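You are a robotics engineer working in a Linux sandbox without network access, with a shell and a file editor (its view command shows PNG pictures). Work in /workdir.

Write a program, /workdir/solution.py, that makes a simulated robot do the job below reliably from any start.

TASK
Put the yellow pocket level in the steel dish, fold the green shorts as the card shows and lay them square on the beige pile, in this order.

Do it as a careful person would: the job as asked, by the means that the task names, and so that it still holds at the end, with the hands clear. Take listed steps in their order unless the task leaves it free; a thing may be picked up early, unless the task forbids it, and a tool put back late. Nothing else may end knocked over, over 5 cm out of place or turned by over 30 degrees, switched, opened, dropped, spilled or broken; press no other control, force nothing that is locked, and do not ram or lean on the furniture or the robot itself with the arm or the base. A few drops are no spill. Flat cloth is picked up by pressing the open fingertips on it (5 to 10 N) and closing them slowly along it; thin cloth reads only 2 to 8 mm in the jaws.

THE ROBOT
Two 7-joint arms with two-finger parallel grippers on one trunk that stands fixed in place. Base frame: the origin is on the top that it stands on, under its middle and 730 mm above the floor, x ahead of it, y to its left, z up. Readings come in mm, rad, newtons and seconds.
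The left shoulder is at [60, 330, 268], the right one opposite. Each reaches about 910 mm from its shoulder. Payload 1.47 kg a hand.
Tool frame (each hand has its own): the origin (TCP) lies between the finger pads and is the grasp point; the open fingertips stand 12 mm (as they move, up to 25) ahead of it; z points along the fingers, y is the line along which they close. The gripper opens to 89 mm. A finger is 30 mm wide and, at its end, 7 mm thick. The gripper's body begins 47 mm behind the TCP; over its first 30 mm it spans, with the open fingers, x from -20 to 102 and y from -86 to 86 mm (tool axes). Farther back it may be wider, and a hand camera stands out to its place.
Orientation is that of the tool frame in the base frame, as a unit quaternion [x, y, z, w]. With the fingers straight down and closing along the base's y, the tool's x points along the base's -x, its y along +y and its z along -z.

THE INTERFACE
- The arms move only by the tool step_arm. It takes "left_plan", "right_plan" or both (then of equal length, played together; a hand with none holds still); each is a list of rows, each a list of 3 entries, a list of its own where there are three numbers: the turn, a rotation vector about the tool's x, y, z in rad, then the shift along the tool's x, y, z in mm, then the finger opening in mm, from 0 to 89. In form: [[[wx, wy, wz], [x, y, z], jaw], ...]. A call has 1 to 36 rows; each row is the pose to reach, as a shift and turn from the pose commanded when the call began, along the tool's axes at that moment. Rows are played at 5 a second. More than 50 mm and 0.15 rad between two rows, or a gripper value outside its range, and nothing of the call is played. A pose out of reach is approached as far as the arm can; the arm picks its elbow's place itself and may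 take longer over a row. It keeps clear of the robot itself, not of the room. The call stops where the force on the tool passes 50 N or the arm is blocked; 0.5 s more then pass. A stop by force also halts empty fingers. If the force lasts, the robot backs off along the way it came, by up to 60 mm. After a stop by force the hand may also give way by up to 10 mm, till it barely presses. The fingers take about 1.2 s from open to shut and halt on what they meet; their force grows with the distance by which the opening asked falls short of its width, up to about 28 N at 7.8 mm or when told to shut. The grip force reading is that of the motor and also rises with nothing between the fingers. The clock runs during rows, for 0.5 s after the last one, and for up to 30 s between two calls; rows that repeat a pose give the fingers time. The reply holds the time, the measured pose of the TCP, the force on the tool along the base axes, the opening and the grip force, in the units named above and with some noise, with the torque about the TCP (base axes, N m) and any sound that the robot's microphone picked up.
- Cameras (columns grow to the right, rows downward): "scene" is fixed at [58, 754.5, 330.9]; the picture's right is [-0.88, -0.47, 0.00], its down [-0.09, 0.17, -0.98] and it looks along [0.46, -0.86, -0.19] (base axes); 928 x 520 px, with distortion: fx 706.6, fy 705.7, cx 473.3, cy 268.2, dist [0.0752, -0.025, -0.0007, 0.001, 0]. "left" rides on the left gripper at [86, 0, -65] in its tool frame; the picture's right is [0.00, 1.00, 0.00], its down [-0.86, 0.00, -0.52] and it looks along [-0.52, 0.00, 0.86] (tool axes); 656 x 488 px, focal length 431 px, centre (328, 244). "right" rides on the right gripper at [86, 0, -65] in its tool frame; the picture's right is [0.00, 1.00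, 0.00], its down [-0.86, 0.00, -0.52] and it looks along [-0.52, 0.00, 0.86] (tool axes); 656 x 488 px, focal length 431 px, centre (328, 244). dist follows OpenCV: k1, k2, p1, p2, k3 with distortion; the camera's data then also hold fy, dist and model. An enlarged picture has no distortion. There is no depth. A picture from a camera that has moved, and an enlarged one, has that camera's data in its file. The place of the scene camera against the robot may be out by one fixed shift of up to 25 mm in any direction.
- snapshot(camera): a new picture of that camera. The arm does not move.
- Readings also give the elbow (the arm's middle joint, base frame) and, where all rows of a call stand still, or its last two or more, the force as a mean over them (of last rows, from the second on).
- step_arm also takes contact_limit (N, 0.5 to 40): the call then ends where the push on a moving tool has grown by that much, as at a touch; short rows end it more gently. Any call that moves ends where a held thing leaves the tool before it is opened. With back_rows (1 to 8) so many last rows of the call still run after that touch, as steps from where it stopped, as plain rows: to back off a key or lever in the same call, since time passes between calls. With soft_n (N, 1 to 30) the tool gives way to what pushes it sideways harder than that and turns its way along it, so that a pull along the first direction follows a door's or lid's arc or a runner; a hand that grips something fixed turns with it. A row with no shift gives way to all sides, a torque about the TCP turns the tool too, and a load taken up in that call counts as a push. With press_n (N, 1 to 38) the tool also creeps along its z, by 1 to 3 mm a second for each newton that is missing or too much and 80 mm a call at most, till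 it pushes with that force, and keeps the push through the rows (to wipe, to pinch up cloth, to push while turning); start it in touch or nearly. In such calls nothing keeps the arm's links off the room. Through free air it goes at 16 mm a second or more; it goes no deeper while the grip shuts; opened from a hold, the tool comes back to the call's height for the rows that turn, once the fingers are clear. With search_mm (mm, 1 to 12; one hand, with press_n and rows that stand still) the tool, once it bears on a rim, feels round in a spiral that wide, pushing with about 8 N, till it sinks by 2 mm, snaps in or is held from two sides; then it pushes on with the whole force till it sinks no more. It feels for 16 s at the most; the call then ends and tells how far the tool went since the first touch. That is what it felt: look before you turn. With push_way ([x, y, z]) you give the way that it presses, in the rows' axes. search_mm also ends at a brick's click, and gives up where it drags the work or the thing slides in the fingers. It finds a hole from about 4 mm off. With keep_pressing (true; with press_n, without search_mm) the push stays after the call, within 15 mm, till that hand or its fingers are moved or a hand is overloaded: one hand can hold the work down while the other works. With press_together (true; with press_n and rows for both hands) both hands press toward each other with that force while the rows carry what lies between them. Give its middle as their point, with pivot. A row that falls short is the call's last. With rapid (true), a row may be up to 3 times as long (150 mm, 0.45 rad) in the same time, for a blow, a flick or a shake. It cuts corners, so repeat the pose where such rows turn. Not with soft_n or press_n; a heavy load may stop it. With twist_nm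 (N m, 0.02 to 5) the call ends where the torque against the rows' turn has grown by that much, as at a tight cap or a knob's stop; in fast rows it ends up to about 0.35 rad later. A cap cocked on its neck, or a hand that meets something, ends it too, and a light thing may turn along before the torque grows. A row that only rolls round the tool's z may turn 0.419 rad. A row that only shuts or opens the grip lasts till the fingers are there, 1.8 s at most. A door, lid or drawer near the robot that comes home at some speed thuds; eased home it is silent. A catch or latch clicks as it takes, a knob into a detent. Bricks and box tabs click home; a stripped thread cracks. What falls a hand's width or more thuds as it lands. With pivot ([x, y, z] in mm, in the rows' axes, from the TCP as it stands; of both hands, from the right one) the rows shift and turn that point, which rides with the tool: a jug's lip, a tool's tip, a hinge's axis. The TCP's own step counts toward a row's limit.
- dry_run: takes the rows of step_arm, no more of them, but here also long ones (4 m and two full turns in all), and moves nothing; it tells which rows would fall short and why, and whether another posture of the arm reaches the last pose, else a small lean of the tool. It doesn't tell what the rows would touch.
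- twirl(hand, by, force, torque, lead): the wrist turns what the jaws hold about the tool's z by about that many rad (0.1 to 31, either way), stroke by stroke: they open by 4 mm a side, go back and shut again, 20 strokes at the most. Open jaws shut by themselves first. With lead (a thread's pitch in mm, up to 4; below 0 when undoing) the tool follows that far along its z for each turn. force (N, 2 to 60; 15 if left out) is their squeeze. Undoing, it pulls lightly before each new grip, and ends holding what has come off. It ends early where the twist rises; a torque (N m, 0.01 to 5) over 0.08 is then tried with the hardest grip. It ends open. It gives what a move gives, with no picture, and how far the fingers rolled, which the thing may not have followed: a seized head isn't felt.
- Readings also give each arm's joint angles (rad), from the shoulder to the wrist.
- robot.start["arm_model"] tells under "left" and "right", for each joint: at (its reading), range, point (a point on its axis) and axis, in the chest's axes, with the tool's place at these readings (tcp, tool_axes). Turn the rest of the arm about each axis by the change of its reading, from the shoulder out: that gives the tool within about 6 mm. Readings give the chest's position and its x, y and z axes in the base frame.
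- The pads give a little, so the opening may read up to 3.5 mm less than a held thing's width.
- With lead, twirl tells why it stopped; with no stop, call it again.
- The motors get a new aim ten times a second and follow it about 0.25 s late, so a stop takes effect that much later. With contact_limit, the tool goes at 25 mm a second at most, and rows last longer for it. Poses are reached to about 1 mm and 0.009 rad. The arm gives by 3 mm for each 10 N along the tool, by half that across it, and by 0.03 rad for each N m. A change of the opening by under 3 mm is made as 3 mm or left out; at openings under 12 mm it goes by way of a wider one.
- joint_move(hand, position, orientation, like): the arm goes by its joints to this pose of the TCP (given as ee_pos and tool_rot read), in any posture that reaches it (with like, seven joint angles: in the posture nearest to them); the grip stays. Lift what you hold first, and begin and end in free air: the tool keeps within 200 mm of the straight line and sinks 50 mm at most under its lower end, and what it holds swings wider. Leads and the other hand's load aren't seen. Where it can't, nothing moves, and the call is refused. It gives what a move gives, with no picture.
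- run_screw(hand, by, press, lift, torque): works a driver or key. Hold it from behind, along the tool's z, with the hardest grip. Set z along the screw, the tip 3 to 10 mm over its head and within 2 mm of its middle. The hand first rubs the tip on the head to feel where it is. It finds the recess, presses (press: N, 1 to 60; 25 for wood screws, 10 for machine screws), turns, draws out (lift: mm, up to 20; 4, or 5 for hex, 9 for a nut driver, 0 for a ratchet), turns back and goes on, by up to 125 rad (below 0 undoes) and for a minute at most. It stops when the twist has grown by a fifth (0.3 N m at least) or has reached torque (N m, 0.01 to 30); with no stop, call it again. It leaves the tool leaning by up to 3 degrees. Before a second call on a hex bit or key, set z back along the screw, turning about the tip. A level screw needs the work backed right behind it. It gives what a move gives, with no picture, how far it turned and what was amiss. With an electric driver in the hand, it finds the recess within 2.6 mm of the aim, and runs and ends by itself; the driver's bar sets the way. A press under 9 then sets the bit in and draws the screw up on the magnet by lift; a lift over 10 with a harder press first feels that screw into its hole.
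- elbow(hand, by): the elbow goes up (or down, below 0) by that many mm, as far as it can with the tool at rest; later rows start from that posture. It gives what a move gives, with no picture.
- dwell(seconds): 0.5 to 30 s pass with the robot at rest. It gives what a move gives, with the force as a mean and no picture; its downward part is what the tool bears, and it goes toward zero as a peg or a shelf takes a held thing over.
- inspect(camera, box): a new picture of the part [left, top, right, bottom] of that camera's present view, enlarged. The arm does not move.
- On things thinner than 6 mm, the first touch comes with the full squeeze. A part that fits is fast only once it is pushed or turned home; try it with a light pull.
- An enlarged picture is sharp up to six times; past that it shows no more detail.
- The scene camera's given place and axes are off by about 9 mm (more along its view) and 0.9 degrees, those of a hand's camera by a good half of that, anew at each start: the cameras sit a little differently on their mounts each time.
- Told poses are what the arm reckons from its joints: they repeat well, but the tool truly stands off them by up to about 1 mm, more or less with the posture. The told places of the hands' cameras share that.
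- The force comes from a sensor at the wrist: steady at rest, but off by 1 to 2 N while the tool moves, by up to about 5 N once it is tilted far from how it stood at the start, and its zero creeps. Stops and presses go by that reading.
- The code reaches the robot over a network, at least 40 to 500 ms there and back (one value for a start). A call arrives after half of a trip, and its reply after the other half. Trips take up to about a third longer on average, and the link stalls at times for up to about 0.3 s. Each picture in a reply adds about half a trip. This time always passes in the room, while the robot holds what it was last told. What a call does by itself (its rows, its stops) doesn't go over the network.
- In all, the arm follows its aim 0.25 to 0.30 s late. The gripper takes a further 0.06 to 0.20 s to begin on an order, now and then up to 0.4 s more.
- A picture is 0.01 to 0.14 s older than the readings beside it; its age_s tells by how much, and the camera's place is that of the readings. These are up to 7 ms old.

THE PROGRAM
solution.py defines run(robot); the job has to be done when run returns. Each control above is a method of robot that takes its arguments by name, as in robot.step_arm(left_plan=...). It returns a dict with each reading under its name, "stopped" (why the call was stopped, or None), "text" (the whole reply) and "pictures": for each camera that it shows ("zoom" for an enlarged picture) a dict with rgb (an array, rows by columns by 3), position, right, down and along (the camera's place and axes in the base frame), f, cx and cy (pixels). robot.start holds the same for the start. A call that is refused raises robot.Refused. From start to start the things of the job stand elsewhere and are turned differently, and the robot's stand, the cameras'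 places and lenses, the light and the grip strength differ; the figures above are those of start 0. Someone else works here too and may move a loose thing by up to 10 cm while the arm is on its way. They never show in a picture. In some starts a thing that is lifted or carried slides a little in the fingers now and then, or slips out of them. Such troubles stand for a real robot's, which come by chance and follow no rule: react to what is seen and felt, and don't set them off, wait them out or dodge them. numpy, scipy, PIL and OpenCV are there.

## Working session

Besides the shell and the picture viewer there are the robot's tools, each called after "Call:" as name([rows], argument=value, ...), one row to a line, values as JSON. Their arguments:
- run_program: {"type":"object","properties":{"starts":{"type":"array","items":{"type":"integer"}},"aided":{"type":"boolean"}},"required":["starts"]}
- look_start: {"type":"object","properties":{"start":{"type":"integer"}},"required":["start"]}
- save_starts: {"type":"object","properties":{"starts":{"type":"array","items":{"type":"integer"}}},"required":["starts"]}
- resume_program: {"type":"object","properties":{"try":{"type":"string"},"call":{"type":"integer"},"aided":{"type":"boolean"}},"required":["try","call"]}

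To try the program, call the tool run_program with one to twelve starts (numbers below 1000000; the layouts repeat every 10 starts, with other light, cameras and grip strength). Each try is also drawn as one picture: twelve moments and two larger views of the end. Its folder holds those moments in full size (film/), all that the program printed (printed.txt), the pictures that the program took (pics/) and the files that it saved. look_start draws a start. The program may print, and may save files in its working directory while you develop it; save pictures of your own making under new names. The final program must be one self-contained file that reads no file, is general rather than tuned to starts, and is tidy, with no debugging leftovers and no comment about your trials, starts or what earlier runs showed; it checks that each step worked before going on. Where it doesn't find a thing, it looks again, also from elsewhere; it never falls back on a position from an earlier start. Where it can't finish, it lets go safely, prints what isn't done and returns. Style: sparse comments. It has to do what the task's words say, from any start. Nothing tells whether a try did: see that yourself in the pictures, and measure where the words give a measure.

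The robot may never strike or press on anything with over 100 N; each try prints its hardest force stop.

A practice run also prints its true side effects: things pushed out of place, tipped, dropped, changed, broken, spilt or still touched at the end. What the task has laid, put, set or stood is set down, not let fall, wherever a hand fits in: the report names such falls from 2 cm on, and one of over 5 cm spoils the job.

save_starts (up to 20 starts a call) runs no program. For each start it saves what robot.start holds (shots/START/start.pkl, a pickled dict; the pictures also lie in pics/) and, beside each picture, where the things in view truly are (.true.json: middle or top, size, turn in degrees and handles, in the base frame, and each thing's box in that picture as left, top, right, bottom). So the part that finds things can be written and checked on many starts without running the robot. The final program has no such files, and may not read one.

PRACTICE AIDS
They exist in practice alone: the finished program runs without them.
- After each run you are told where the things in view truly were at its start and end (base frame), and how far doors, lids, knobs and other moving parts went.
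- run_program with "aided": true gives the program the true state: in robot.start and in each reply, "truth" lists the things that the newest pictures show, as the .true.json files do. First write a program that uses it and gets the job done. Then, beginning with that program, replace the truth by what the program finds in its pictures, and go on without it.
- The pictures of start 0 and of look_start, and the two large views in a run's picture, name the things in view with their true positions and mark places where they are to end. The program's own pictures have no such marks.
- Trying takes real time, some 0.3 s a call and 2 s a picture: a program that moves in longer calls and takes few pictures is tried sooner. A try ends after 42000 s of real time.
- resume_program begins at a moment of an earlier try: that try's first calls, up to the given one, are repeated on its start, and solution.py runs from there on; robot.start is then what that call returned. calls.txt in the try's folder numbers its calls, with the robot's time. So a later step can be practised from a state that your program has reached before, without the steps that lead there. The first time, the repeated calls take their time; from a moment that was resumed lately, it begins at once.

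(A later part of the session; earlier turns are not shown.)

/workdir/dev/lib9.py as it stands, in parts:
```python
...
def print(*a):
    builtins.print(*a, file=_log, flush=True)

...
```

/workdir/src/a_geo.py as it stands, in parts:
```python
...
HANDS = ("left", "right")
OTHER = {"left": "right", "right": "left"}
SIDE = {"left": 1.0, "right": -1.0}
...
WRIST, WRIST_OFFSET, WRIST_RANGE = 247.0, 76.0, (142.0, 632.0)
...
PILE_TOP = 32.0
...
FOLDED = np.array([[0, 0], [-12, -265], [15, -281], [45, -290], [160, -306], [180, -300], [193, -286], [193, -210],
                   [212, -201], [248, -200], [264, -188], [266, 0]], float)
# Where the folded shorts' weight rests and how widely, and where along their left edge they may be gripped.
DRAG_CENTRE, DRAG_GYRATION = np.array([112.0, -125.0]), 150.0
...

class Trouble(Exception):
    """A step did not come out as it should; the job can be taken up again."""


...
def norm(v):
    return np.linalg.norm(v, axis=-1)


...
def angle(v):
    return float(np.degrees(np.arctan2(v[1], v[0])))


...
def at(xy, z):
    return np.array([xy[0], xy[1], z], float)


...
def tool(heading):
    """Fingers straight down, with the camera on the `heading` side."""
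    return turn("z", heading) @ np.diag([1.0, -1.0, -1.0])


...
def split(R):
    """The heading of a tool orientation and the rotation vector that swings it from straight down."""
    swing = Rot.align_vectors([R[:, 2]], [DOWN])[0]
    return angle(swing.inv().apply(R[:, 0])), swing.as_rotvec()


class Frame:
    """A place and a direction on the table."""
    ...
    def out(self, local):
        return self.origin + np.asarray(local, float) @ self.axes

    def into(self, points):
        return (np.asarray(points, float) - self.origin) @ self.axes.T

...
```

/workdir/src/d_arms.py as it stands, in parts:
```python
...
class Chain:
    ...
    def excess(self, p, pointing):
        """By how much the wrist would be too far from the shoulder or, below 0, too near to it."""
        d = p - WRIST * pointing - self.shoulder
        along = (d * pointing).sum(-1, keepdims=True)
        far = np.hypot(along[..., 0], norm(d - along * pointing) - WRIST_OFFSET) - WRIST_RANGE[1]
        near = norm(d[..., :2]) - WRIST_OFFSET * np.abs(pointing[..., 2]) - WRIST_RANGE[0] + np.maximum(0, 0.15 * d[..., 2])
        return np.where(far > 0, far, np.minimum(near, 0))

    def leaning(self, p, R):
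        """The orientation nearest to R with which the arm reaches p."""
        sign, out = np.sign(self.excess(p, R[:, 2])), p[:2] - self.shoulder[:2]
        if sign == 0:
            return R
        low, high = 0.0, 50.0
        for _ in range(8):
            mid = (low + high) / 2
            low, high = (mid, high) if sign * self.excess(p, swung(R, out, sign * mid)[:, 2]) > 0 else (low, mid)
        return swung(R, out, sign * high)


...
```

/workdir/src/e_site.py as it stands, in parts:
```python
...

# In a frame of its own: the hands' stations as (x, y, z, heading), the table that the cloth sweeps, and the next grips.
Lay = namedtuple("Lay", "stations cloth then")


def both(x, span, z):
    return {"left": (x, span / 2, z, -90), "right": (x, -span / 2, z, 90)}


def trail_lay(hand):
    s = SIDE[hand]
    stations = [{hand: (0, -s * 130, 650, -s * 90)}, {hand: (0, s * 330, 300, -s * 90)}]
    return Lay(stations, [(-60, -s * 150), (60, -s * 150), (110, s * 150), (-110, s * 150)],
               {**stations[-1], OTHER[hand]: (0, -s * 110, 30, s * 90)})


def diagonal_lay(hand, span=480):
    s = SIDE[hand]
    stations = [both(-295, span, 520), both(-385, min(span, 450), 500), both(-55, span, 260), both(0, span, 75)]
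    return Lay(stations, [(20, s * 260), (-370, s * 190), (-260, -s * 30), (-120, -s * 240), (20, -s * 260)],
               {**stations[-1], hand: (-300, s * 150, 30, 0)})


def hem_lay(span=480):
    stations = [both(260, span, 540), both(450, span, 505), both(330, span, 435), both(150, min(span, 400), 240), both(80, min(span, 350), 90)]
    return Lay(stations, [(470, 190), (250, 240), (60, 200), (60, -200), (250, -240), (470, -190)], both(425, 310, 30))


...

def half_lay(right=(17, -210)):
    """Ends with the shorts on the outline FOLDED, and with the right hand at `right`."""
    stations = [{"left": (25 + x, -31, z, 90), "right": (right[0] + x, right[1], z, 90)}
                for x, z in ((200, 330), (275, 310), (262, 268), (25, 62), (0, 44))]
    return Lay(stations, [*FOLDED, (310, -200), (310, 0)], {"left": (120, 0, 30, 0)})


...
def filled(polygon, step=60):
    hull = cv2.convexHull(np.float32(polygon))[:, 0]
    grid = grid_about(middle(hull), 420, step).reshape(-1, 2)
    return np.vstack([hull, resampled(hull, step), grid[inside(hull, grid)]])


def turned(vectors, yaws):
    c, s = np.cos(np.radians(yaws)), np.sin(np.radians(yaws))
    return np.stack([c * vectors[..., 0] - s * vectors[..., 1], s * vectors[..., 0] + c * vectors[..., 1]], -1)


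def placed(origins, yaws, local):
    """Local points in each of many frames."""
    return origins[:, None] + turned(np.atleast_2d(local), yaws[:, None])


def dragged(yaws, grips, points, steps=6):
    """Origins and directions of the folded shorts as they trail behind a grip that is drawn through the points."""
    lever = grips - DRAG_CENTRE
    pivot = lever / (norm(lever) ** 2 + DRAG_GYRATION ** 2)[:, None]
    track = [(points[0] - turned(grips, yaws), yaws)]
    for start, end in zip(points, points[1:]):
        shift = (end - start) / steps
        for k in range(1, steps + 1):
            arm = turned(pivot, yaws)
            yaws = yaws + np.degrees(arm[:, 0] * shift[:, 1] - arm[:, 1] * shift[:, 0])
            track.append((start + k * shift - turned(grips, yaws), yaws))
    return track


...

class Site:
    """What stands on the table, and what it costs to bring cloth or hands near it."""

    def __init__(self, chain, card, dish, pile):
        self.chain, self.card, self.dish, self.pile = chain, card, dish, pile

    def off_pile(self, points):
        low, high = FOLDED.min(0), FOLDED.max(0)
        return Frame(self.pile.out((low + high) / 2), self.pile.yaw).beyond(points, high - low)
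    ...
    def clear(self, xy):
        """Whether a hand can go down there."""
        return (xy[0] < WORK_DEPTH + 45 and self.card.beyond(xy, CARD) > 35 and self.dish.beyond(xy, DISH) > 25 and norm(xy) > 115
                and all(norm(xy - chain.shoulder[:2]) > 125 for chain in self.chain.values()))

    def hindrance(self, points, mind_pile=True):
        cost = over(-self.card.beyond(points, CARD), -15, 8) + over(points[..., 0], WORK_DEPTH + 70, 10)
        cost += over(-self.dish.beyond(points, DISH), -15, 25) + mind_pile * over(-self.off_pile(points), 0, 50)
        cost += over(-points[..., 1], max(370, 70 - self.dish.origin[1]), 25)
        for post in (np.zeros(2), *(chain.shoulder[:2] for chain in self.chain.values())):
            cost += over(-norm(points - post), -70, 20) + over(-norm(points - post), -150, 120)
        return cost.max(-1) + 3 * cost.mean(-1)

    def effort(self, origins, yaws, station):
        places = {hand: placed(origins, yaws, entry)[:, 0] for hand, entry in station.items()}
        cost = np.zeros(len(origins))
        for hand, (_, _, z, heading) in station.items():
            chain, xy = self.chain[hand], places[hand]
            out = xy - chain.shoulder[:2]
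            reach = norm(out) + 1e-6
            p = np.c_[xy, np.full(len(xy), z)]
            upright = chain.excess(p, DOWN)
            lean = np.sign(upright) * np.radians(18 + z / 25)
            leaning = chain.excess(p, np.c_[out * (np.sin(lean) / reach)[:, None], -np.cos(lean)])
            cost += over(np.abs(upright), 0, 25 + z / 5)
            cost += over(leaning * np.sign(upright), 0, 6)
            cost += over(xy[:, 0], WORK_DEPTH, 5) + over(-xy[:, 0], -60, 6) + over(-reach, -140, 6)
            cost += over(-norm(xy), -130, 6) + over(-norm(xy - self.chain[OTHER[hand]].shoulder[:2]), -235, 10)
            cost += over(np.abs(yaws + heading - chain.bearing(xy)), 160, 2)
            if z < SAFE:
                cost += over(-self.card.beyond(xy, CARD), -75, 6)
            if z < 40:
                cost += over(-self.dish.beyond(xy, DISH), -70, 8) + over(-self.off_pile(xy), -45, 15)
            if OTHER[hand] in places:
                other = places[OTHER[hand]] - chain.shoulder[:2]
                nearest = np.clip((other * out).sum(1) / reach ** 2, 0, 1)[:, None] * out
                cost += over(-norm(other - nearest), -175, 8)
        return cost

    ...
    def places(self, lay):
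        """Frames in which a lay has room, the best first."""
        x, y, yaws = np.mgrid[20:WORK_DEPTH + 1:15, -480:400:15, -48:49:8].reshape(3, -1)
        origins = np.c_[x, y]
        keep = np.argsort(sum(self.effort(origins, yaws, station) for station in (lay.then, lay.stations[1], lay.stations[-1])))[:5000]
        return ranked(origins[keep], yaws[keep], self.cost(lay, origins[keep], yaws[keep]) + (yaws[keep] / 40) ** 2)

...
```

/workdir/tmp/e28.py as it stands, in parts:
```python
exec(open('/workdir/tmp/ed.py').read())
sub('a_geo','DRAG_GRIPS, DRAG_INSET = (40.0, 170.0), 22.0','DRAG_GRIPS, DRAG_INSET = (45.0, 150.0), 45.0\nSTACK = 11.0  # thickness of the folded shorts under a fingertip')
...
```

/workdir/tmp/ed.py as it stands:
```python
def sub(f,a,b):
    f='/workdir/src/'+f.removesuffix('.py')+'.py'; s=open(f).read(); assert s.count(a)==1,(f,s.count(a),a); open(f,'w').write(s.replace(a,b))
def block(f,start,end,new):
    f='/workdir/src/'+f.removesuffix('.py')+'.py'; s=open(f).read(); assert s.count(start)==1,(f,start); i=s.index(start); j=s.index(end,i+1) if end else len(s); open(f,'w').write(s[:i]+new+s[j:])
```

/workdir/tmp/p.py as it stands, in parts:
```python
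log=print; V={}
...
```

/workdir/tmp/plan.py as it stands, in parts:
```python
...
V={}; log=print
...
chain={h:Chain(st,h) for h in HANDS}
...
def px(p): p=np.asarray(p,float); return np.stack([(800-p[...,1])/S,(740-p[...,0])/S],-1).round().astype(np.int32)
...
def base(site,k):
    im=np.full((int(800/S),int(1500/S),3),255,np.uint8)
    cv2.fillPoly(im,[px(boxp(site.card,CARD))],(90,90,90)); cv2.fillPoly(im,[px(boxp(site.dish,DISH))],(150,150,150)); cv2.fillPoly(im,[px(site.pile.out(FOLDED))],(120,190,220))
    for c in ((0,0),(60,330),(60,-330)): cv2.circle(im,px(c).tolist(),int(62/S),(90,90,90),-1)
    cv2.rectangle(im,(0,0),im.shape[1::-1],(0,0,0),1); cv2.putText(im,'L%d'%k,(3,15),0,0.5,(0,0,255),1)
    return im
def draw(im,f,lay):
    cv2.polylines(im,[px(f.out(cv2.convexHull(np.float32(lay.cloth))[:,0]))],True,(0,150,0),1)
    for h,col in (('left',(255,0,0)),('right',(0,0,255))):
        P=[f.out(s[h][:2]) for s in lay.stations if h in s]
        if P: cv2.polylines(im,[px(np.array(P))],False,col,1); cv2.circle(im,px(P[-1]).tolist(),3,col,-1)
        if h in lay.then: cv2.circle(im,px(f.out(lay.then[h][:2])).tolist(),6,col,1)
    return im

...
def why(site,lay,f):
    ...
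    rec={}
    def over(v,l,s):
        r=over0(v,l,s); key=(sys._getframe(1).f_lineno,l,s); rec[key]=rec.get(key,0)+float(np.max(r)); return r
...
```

View /workdir/tmp/b.png

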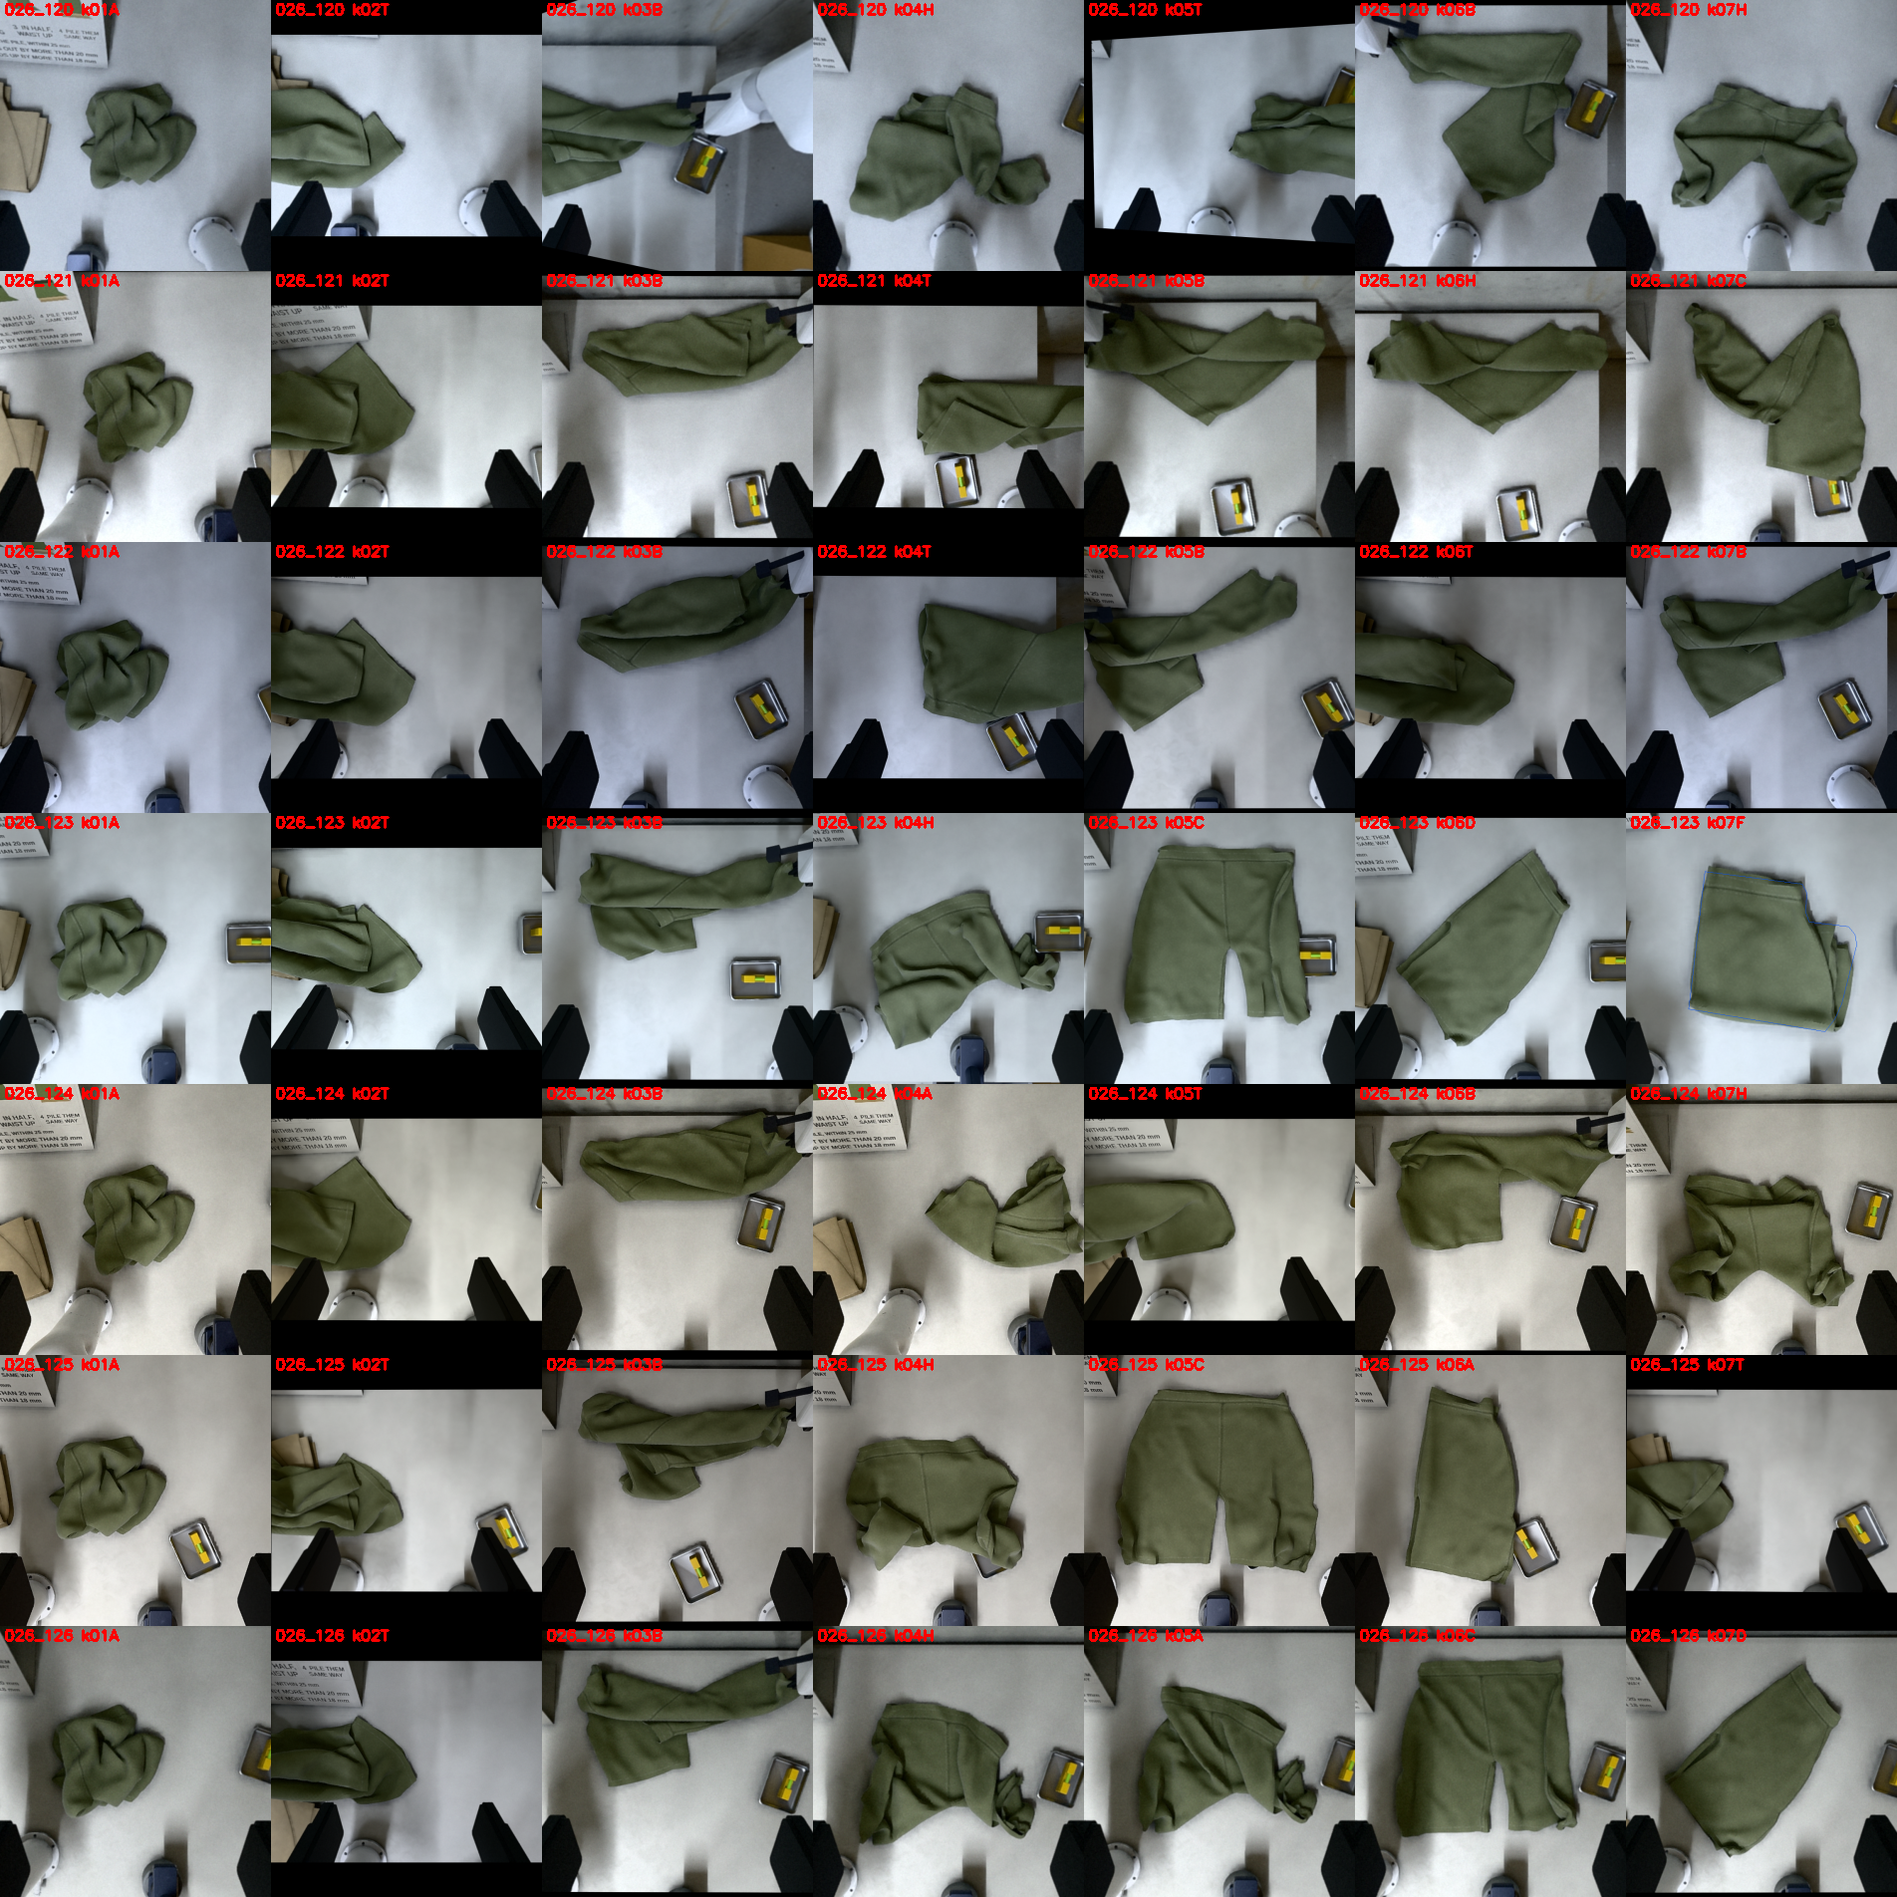

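```bash
cd /workdir; cp -r src src_029; cat > tmp/e31.py <<'EOF'
exec(open('/workdir/tmp/ed.py').read())
block('a_geo',"# Where the folded shorts' weight rests","\n\nclass Trouble",'''# Where the folded shorts' weight rests and how widely, and where the left hand holds them.
DRAG_CENTRE, DRAG_GYRATION = np.array([112.0, -125.0]), 150.0
FOLD_GRIP = np.array([27.0, -31.0])
''')
sub('e_site','''# In a frame of its own: the hands' stations as (x, y, z, heading), the table that the cloth sweeps, and the next grips.
Lay = namedtuple("Lay", "stations cloth then")
''','''# In a frame of its own: the hands' stations as (x, y, z, heading), the table that the cloth sweeps, and the next grips.
Lay = namedtuple("Lay", "stations cloth then")
''')
block('e_site','def trail_lay','def diagonal_lay','''def trail_lay(hand):
    s = SIDE[hand]
    stations = [{hand: (0, s * y, z, -s * 90)} for y, z in ((-280, 625), (60, 510), (330, 300))]
    return Lay(stations, [(-50, -s * 200), (50, -s * 200), (110, s * 150), (0, s * 300), (-110, s * 150)],
               {**stations[-1], OTHER[hand]: (0, -s * 90, 30, s * 90)})


''')
sub('e_site','''    stations = [both(260, span, 540), both(450, span, 505), both(330, span, 435), both(150, min(span, 400), 240), both(80, min(span, 350), 90)]
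''','''    stations = [both(260, span, 540), both(450, span, 490), both(230, span, 380), both(115, min(span, 400), 235), both(80, min(span, 350), 90)]
''')
block('e_site','def half_lay','def over(','''def on_fold(right, x=0, z=44):
    """The hands' places on the second fold, with the right one at `right` from the left one."""
    return {hand: (*(FOLD_GRIP + [x, 0] + offset), PILE_TOP + z, 90) for hand, offset in zip(HANDS, (0, right))}


def half_lay(right):
    """Ends with the shorts on the outline FOLDED."""
    stations = [on_fold(right, x, z) for x, z in ((200, 325), (272, 300), (262, 268), (25, 62), (0, 44))]
    return Lay(stations, [*FOLDED, (280, -190), (280, 0)], {})


''')
block('e_site','def dragged','class Site','''def dragged(yaws, points, steps=5):
    """Origins and directions of the folded shorts as they trail behind a grip that is drawn through the points."""
    lever = FOLD_GRIP - DRAG_CENTRE
    pivot = lever / (lever @ lever + DRAG_GYRATION ** 2)
    track = [(points[0] - turned(FOLD_GRIP, yaws), yaws)]
    for start, end in zip(points, points[1:]):
        shift = (end - start) / steps
        for k in range(1, steps + 1):
            arm = turned(pivot, yaws)
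            yaws = yaws + np.degrees(arm[:, 0] * shift[:, 1] - arm[:, 1] * shift[:, 0])
            track.append((start + k * shift - turned(FOLD_GRIP, yaws), yaws))
    return track


def ranked(origins, yaws, cost, count=6):
    """The numbers of the cheapest frames that differ from each other."""
    for _ in range(count):
        best = np.argmin(cost)
        log("   place", origins[best], "%.0f" % yaws[best], "cost %.1f" % cost.min())  #dev
        yield best
        cost = np.where((norm(origins - origins[best]) < 35) & (np.abs(yaws - yaws[best]) < 12), np.inf, cost)


''')
sub('e_site','def effort(self, origins, yaws, station):','def effort(self, origins, yaws, station, aloof=235, tilt=18):')
sub('e_site','np.radians(18 + z / 25)','np.radians(tilt + z / 25)')
sub('e_site','self.chain[OTHER[hand]].shoulder[:2]), -235, 10)','self.chain[OTHER[hand]].shoulder[:2]), -aloof, 10)')
block('e_site','        return ranked(origins[keep]',None,'''        origins, yaws = origins[keep], yaws[keep]
        return (Frame(origins[i], yaws[i]) for i in ranked(origins, yaws, self.cost(lay, origins, yaws) + (yaws / 40) ** 2))

    def tracks(self, lay):
        """Frames that lead from where both hands can lay the last fold down to the top of the pile; the best first."""
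        rng, count = np.random.default_rng(0), 8000
        points, lengths = [np.tile(self.pile.out(FOLD_GRIP), (count, 1))], rng.uniform(0, 1, (2, count)) * rng.uniform(0, 400, count)
        for length in lengths:
            pulls = np.radians(self.pile.yaw + rng.uniform(65, 195, count))
            points.append(points[-1] - length[:, None] * np.c_[np.cos(pulls), np.sin(pulls)])
        track = dragged(np.full(count, self.pile.yaw), points)[::-1]
        cost = sum(self.effort(*track[0], station, 165, V.get("lean", 26)) for station in lay.stations)
        cost += np.max([self.hindrance(placed(*state, filled(lay.cloth)), False) for state in track[::2]], axis=0)
        cost += (sum(np.abs(b[1] - a[1]) for a, b in zip(track, track[1:])) / 12) ** 2 + lengths.sum(0) / V.get("pull", 60)
        return ([Frame(origins[i], yaws[i]) for origins, yaws in track] for i in ranked(*track[0], cost))

    def within_reach(self, frame, station):
        return self.effort(frame.origin[None], np.array([frame.yaw]), station, 165, 26)[0] < 3
''')
EOF
python3 tmp/e31.py; cat tmp/p.py; cat > tmp/plan3.py <<'EOF'
exec(open('/workdir/tmp/plan.py').read().split('rows=[]')[0])
V.update(eval(sys.argv[2]) if len(sys.argv)>2 else {})
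ims=[]
for k in [int(a) for a in sys.argv[1]]:
    site=Site(chain,*[Frame(*f) for f in sites[k]]); t0=time.time(); print('L',k,'pile',site.pile.origin.round(),round(site.pile.yaw),'card',site.card.origin.round(),site.card.yaw)
    right=np.array([-7,-205.]); lay=half_lay(right)
    tr=next(site.tracks(lay)); f=tr[0]
    im=base(site,k); draw(im,f,lay)
    G=np.array([t.out(FOLD_GRIP) for t in tr])
    cv2.polylines(im,[px(G)],False,(255,0,255),1)
    for t in tr[5::5]: cv2.polylines(im,[px(t.out(FOLDED))],True,(200,200,0),1)
    lean=[np.degrees(norm(split(chain['right'].leaning(at(f.out(s['right'][:2]),s['right'][2]),tool(90)))[1])) for s in lay.stations]
    print('   offset',site.pile.into(f.origin).round(),'pulls',norm(G[5]-G[0]).round(),round(angle(G[5]-G[0])-site.pile.yaw),norm(G[10]-G[5]).round(),round(angle(G[10]-G[5])-site.pile.yaw),'yaws',np.round([t.yaw for t in tr[::5]]),'lean',np.round(lean),'both',''.join('x' if site.within_reach(t,on_fold(right)) else '-' for t in tr),'%.1fs'%(time.time()-t0))
    ft=next(site.places(trail_lay('right'))); draw(im,ft,trail_lay('right'))
    ims.append(cv2.resize(im,None,fx=1.3,fy=1.3))
while len(ims)%4: ims.append(ims[0]*0)
cv2.imwrite('/workdir/tmp/a.png',np.vstack([np.hstack(ims[i:i+4]) for i in range(0,len(ims),4)]))
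EOF
python3 tmp/plan3.py 0123456789
```

```text
log=print; V={}
import sys,json,glob,time
exec(open('/workdir/src/a_geo.py').read()); exec(open('/workdir/src/b_see.py').read()); exec(open('/workdir/src/c_cloth.py').read())
np.set_printoptions(precision=1,suppress=True,linewidth=200)
def load(f):
    j=json.load(open(f[:-4]+'.json')); j['rgb']=cv2.imread(f)[:,:,::-1].copy(); return View(j)
def survey(k):
    return [load(f) for f in sorted(glob.glob(f'/workdir/runs/010_start{20+k}/pics/0*t.png')) if '000_' not in f]
def truth(k):
    T={}
    for t in json.load(open(f'/workdir/runs/010_start{20+k}/truth.json')):
        for e in t or []:
            if 'centre' in e or e['name'] not in T: T.setdefault(e['name'],e); T[e['name']]=e if 'centre' in e else T[e['name']]
    return T
def rect(view, centre, theta, half, mm, z=8.0):
    s = np.arange(half, -half, -mm)
    U, V = np.meshgrid(s, s, indexing="ij")
    P = np.array(centre[:2]) + U[..., None] * way(theta) + V[..., None] * way(theta + 90)
    px = view.pixel(np.dstack([P, np.full_like(U, z)])).astype(np.float32)
    return cv2.remap(view.rgb, px[..., 0], px[..., 1], cv2.INTER_LINEAR)[:,:,::-1].copy()
def fs(f): return 'None' if f is None else '(%.0f,%.0f,%.1f)'%(*f.origin,f.yaw)
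L 0 pile [226. 415.] -4 card [607. 131.] -5.0
   place [225.7 415.4] -4 cost 0.2
   offset [ 0. -0.] pulls 0.0 96 0.0 170 yaws [-4. -4. -4.] lean [1. 6. 2. 0. 0.] both xxxxxxxxxxx 1.2s
   place [ 290. -315.] 0 cost 0.1
L 1 pile [127. 766.] -5 card [549. 516.] 5.0
   place [151.  487.9] 20 cost 41.4
   offset [  50. -275.] pulls 256.0 90 61.0 176 yaws [ 20. -14.  -5.] lean [32. 44. 39.  0.  0.] both x---------- 1.1s
   place [ 320. -120.] 32 cost 1.0
L 2 pile [232. 678.] -14 card [616. 402.] -3.5
   place [231.1 488.8] 3 cost 9.8
   offset [  45. -184.] pulls 136.0 98 53.0 131 yaws [  3. -14. -14.] lean [21. 28. 23.  0.  0.] both x---------- 1.2s
   place [ 395. -120.] 24 cost 1.0
L 3 pile [247. 678.] -7 card [623. 494.] 3.0
   place [268.5 548.5] 3 cost 41.5
   offset [  37. -125.] pulls 120.0 101 20.0 173 yaws [  3. -10.  -7.] lean [36. 45. 40.  0.  0.] both x---------- 1.2s
   place [455. -90.] 24 cost 1.3
L 4 pile [ 27. 680.] 24 card [557. 539.] 3.0
   place [314.4 537.6] -5 cost 253.9
   offset [ 206. -246.] pulls 274.0 70 282.0 -180 yaws [ -5. -23.  24.] lean [30. 37. 33.  0.  0.] both ----------- 1.2s
   place [245. -90.] -8 cost 2.7
L 5 pile [183. 658.] 17 card [637. 469.] -1.0
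   place [146.9 305.8] 73 cost 847.5
   offset [-137. -327.] pulls 305.0 66 13.0 105 yaws [73. 18. 17.] lean [50. 50. 50.  0.  0.] both -xxxx------ 1.2s
   place [365. -90.] 24 cost 1.0
L 6 pile [ 81. 766.] -8 card [567. 530.] -2.0
   place [189.7 476.8] 6 cost 14.6
   offset [ 148. -271.] pulls 70.0 88 249.0 129 yaws [ 6. -5. -8.] lean [17. 24. 20.  0.  0.] both xx--------- 1.3s
   place [455. -90.] 24 cost 1.3
L 7 pile [190. 669.] -4 card [621. 500.] -3.5
   place [210.6 517.1] 10 cost 14.3
   offset [  31. -151.] pulls 93.0 84 70.0 133 yaws [10. -4. -4.] lean [31. 41. 36.  0.  0.] both x---------- 1.3s
   place [ 455. -105.] 24 cost 1.4
L 8 pile [239. 473.] 0 card [618. 217.] 0.0
   place [239.  473.1] 0 cost 2.7
   offset [ 0. -0.] pulls 0.0 96 0.0 170 yaws [0. 0. 0.] lean [16. 23. 18.  0.  0.] both xxxxxxxxxxx 1.3s
   place [260. -90.] 0 cost 0.9
L 9 pile [148. 636.] 10 card [608. 383.] 3.5
   place [259.8 528.6] 5 cost 95.6
   offset [  91. -125.] pulls 166.0 66 158.0 -171 yaws [  5. -17.  10.] lean [34. 44. 39.  0.  0.] both x---------- 1.2s
   place [440. -90.] 24 cost 1.3
```

View /workdir/tmp/a.png

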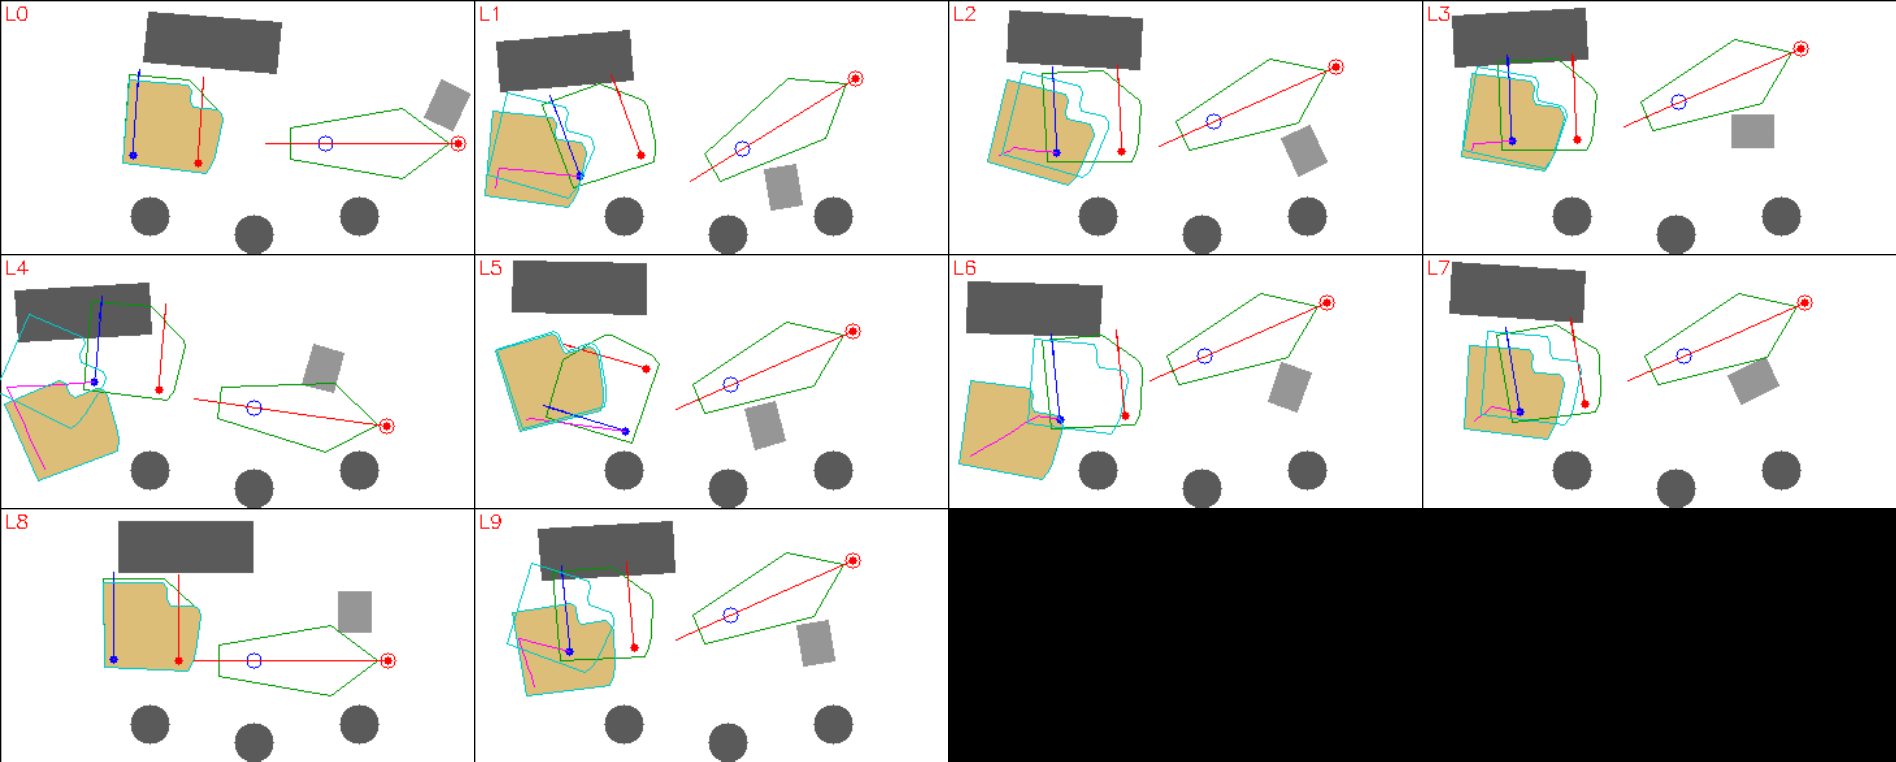

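```bash
cd /workdir; cat > tmp/e32.py <<'EOF'
exec(open('/workdir/tmp/ed.py').read())
sub('d_arms','''far = np.hypot(along[..., 0], norm(d - along * pointing) - WRIST_OFFSET) - WRIST_RANGE[1]''','''far = np.hypot(along[..., 0], norm(d - along * pointing) - WRIST_OFFSET) - WRIST_RANGE[1] - np.clip(p[..., 2] / 8 - 10, 0, 22)''')
sub('d_arms','low, high = 0.0, 50.0','low, high = 0.0, 62.0')
block('e_site','def dragged','def ranked','''def dragged(yaws, start, end, steps=5):
    """Origins and directions of the folded shorts as they trail behind the left hand."""
    lever, shift = FOLD_GRIP - DRAG_CENTRE, (end - start) / steps
    pivot = lever / (lever @ lever + DRAG_GYRATION ** 2)
    track = [(start - turned(FOLD_GRIP, yaws), yaws)]
    for k in range(1, steps + 1):
        arm = turned(pivot, yaws)
        yaws = yaws + np.degrees(arm[:, 0] * shift[:, 1] - arm[:, 1] * shift[:, 0])
        track.append((start + k * shift - turned(FOLD_GRIP, yaws), yaws))
    return track


''')
block('e_site','            if OTHER[hand] in places:','        return cost\n\n    def strain','''            for other, room in ((self.chain[OTHER[hand]].shoulder[:2], 120), (places.get(OTHER[hand]), 175)):
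                if other is not None:
                    other = other - chain.shoulder[:2]
                    nearest = np.clip((other * out).sum(1) / reach ** 2, 0, 1)[:, None] * out
                    cost += over(-norm(other - nearest), -room, room / 25)
''')
block('e_site','    def tracks',None,'''    def tracks(self, lay):
        """Ways from where the last fold can be laid down to the top of the pile, the best first.

        Each is two lists of frames: both hands draw the shorts through the first, the left hand alone through the second.
        """
        rng, count = np.random.default_rng(0), 15000
        end, pulls = self.pile.out(FOLD_GRIP), np.radians(self.pile.yaw + rng.uniform(105, 165, count))
        lengths = np.maximum(rng.uniform(-200, 280, count), 0)
        alone = dragged(np.full(count, self.pile.yaw), np.tile(end, (count, 1)), end - lengths[:, None] * np.c_[np.cos(pulls), np.sin(pulls)])[::-1]
        origins, yaws = alone[0]
        shifts = rng.uniform([0, -260, -20], [170, 0, 20], (count, 3)) * np.maximum(rng.uniform(-0.2, 1, (count, 1)), 0)
        together = [(origins + part * turned(shifts[:, :2], yaws), yaws + part * shifts[:, 2]) for part in np.linspace(1, 0, 5)]
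        forced = dragged(together[0][1], *(placed(*together[i], FOLD_GRIP)[:, 0] for i in (0, -1)))[-1][1] - yaws
        cost = sum(self.effort(*together[0], station, 150, V.get("lean", 26)) for station in lay.stations)
        cost += sum(self.effort(*state, lay.stations[-1], 150, 26) for state in together[2::2])
        cost += np.max([self.hindrance(placed(*state, filled(lay.cloth)), False) for state in together[::2] + alone[3:4]], axis=0)
        cost += (forced / V.get("forced", 10)) ** 2 + ((yaws - self.pile.yaw) / 6) ** 2 + (norm(shifts) + 2 * lengths) / 80
        for i in ranked(*together[0], cost):
            log("   track forced %.0f alone %.0f" % (forced[i], lengths[i]), "shift", shifts[i])  #dev
            yield [[Frame(origins[i], yaws[i]) for origins, yaws in part] for part in (together, alone)]
''')
EOF
python3 tmp/e32.py; cat > tmp/plan3.py <<'EOF'
exec(open('/workdir/tmp/plan.py').read().split('rows=[]')[0])
ims=[]
for var in eval(sys.argv[2]):
  V.clear(); V.update(var); print(V)
  for k in [int(a) for a in sys.argv[1]]:
    site=Site(chain,*[Frame(*f) for f in sites[k]]); t0=time.time(); print('L',k,end='')
    right=np.array([-7,-205.]); lay=half_lay(right)
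    out=[]; log=lambda *a: out.extend(a)
    a,b=next(site.tracks(lay)); f=a[0]; tr=a+b
    im=base(site,k); draw(im,f,lay)
    for g,col in ((FOLD_GRIP,(255,0,255)),):
        cv2.polylines(im,[px(np.array([t.out(g) for t in tr]))],False,col,1)
    cv2.polylines(im,[px(np.array([t.out(FOLD_GRIP+right) for t in a]))],False,(0,0,0),1)
    cv2.polylines(im,[px(b[0].out(FOLDED))],True,(200,200,0),1)
    lean=[np.degrees(norm(split(chain['right'].leaning(at(g.out(s['right'][:2]),s['right'][2]),tool(90)))[1])) for g,s in [(f,s) for s in lay.stations[1:3]]+[(b[0],lay.stations[-1])]]
    print(*out[3:],'offset',site.pile.into(f.origin).round(),'yaws',np.round([f.yaw,b[0].yaw,site.pile.yaw]),'lean',np.round(lean),'right end',b[0].out(FOLD_GRIP+right).round(),'%.1fs'%(time.time()-t0))
    ims.append(im)
while len(ims)%5: ims.append(ims[0]*0)
cv2.imwrite('/workdir/tmp/a.png',np.vstack([np.hstack(ims[i:i+5]) for i in range(0,len(ims),5)]))
EOF
python3 tmp/plan3.py 0123456789 "[dict(lean=20,forced=14),dict(lean=42,forced=7)]"
```

```text
{'lean': 20, 'forced': 14}
L 0cost 0.3    track forced 0 alone 4 shift [ 0. -0.  0.] offset [ 4. -1.] yaws [-5. -5. -4.] lean [1. 0. 0.] right end [231. 178.] 1.7s
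L 1cost 49.7    track forced -22 alone 208 shift [  1.8 -83.6 -13.7] offset [  83. -288.] yaws [ 2. 16. -5.] lean [13.  8.  0.] right end [241. 330.] 1.6s
L 2cost 14.4    track forced -10 alone 171 shift [  3.7 -60.7  -3.4] offset [  67. -228.] yaws [ -2.   2. -14.] lean [10.  6.  0.] right end [263. 266.] 1.7s
L 3cost 24.8    track forced -18 alone 119 shift [   3.3 -138.5   -4.7] offset [  61. -254.] yaws [-2.  3. -7.] lean [12.  8.  0.] right end [298. 322.] 1.7s
L 4cost 76.5    track forced -27 alone 99 shift [   1.4 -164.3  -13.8] offset [  68. -240.] yaws [10. 24. 24.] lean [27. 23. 18.] right end [231. 430.] 1.6s
L 5cost 32.3    track forced -29 alone 35 shift [  16.8 -177.3  -19.4] offset [  39. -204.] yaws [-2. 17. 17.] lean [20. 16. 20.] right end [300. 419.] 1.7s
L 6cost 28.0    track forced -8 alone 276 shift [   4.4 -101.9    3.5] offset [ 162. -345.] yaws [11.  8. -8.] lean [15. 10.  0.] right end [226. 271.] 1.8s
L 7cost 15.5    track forced -5 alone 146 shift [  4.2 -25.2  -2.6] offset [  43. -171.] yaws [ 8. 10. -4.] lean [29. 25.  0.] right end [274. 291.] 1.6s
L 8cost 0.8    track forced -6 alone 0 shift [  5.3 -11.8  -4.7] offset [  5. -12.] yaws [-4.  0.  0.] lean [10.  6.  0.] right end [261. 237.] 1.6s
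L 9cost 14.3    track forced -23 alone 94 shift [   2.8 -132.5  -10.5] offset [  50. -222.] yaws [ 6. 17. 10.] lean [18. 13.  0.] right end [282. 332.] 2.1s
{'lean': 42, 'forced': 7}
L 0cost 0.3    track forced 0 alone 4 shift [ 0. -0.  0.] offset [ 4. -1.] yaws [-5. -5. -4.] lean [1. 0. 0.] right end [231. 178.] 1.6s
L 1cost 47.6    track forced 0 alone 229 shift [ 0. -0. -0.] offset [  52. -234.] yaws [19. 19. -5.] lean [46. 41.  0.] right end [253. 312.] 1.7s
L 2cost 15.9    track forced -10 alone 171 shift [  3.7 -60.7  -3.4] offset [  67. -228.] yaws [ -2.   2. -14.] lean [10.  6.  0.] right end [263. 266.] 1.6s
L 3cost 28.8    track forced -6 alone 123 shift [  1.4 -24.2  -2.7] offset [  35. -148.] yaws [ 2.  5. -7.] lean [32. 28.  0.] right end [298. 317.] 1.7s
L 4cost 41.8    track forced -17 alone 125 shift [  8.2 -67.4 -11.1] offset [  61. -186.] yaws [22. 33. 24.] lean [54. 48. 12.] right end [259. 399.] 1.6s
L 5cost 36.4    track forced -14 alone 37 shift [  0.4 -87.1  -4.6] offset [  20. -120.] yaws [14. 18. 17.] lean [56. 50. 19.] right end [303. 414.] 1.6s
L 6cost 29.0    track forced -8 alone 276 shift [   4.4 -101.9    3.5] offset [ 162. -345.] yaws [11.  8. -8.] lean [15. 10.  0.] right end [226. 271.] 1.7s
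L 7cost 16.0    track forced -5 alone 146 shift [  4.2 -25.2  -2.6] offset [  43. -171.] yaws [ 8. 10. -4.] lean [29. 25.  0.] right end [274. 291.] 1.8s
L 8cost 1.1    track forced -3 alone 0 shift [ 1.6 -4.7 -2.6] offset [ 2. -5.] yaws [-2.  0.  0.] lean [14.  9.  0.] right end [261. 237.] 1.8s
L 9cost 18.2    track forced -10 alone 98 shift [  7.2 -32.6  -6.3] offset [  49. -124.] yaws [10. 16. 10.] lean [37. 33.  0.] right end [286. 331.] 1.7s
```

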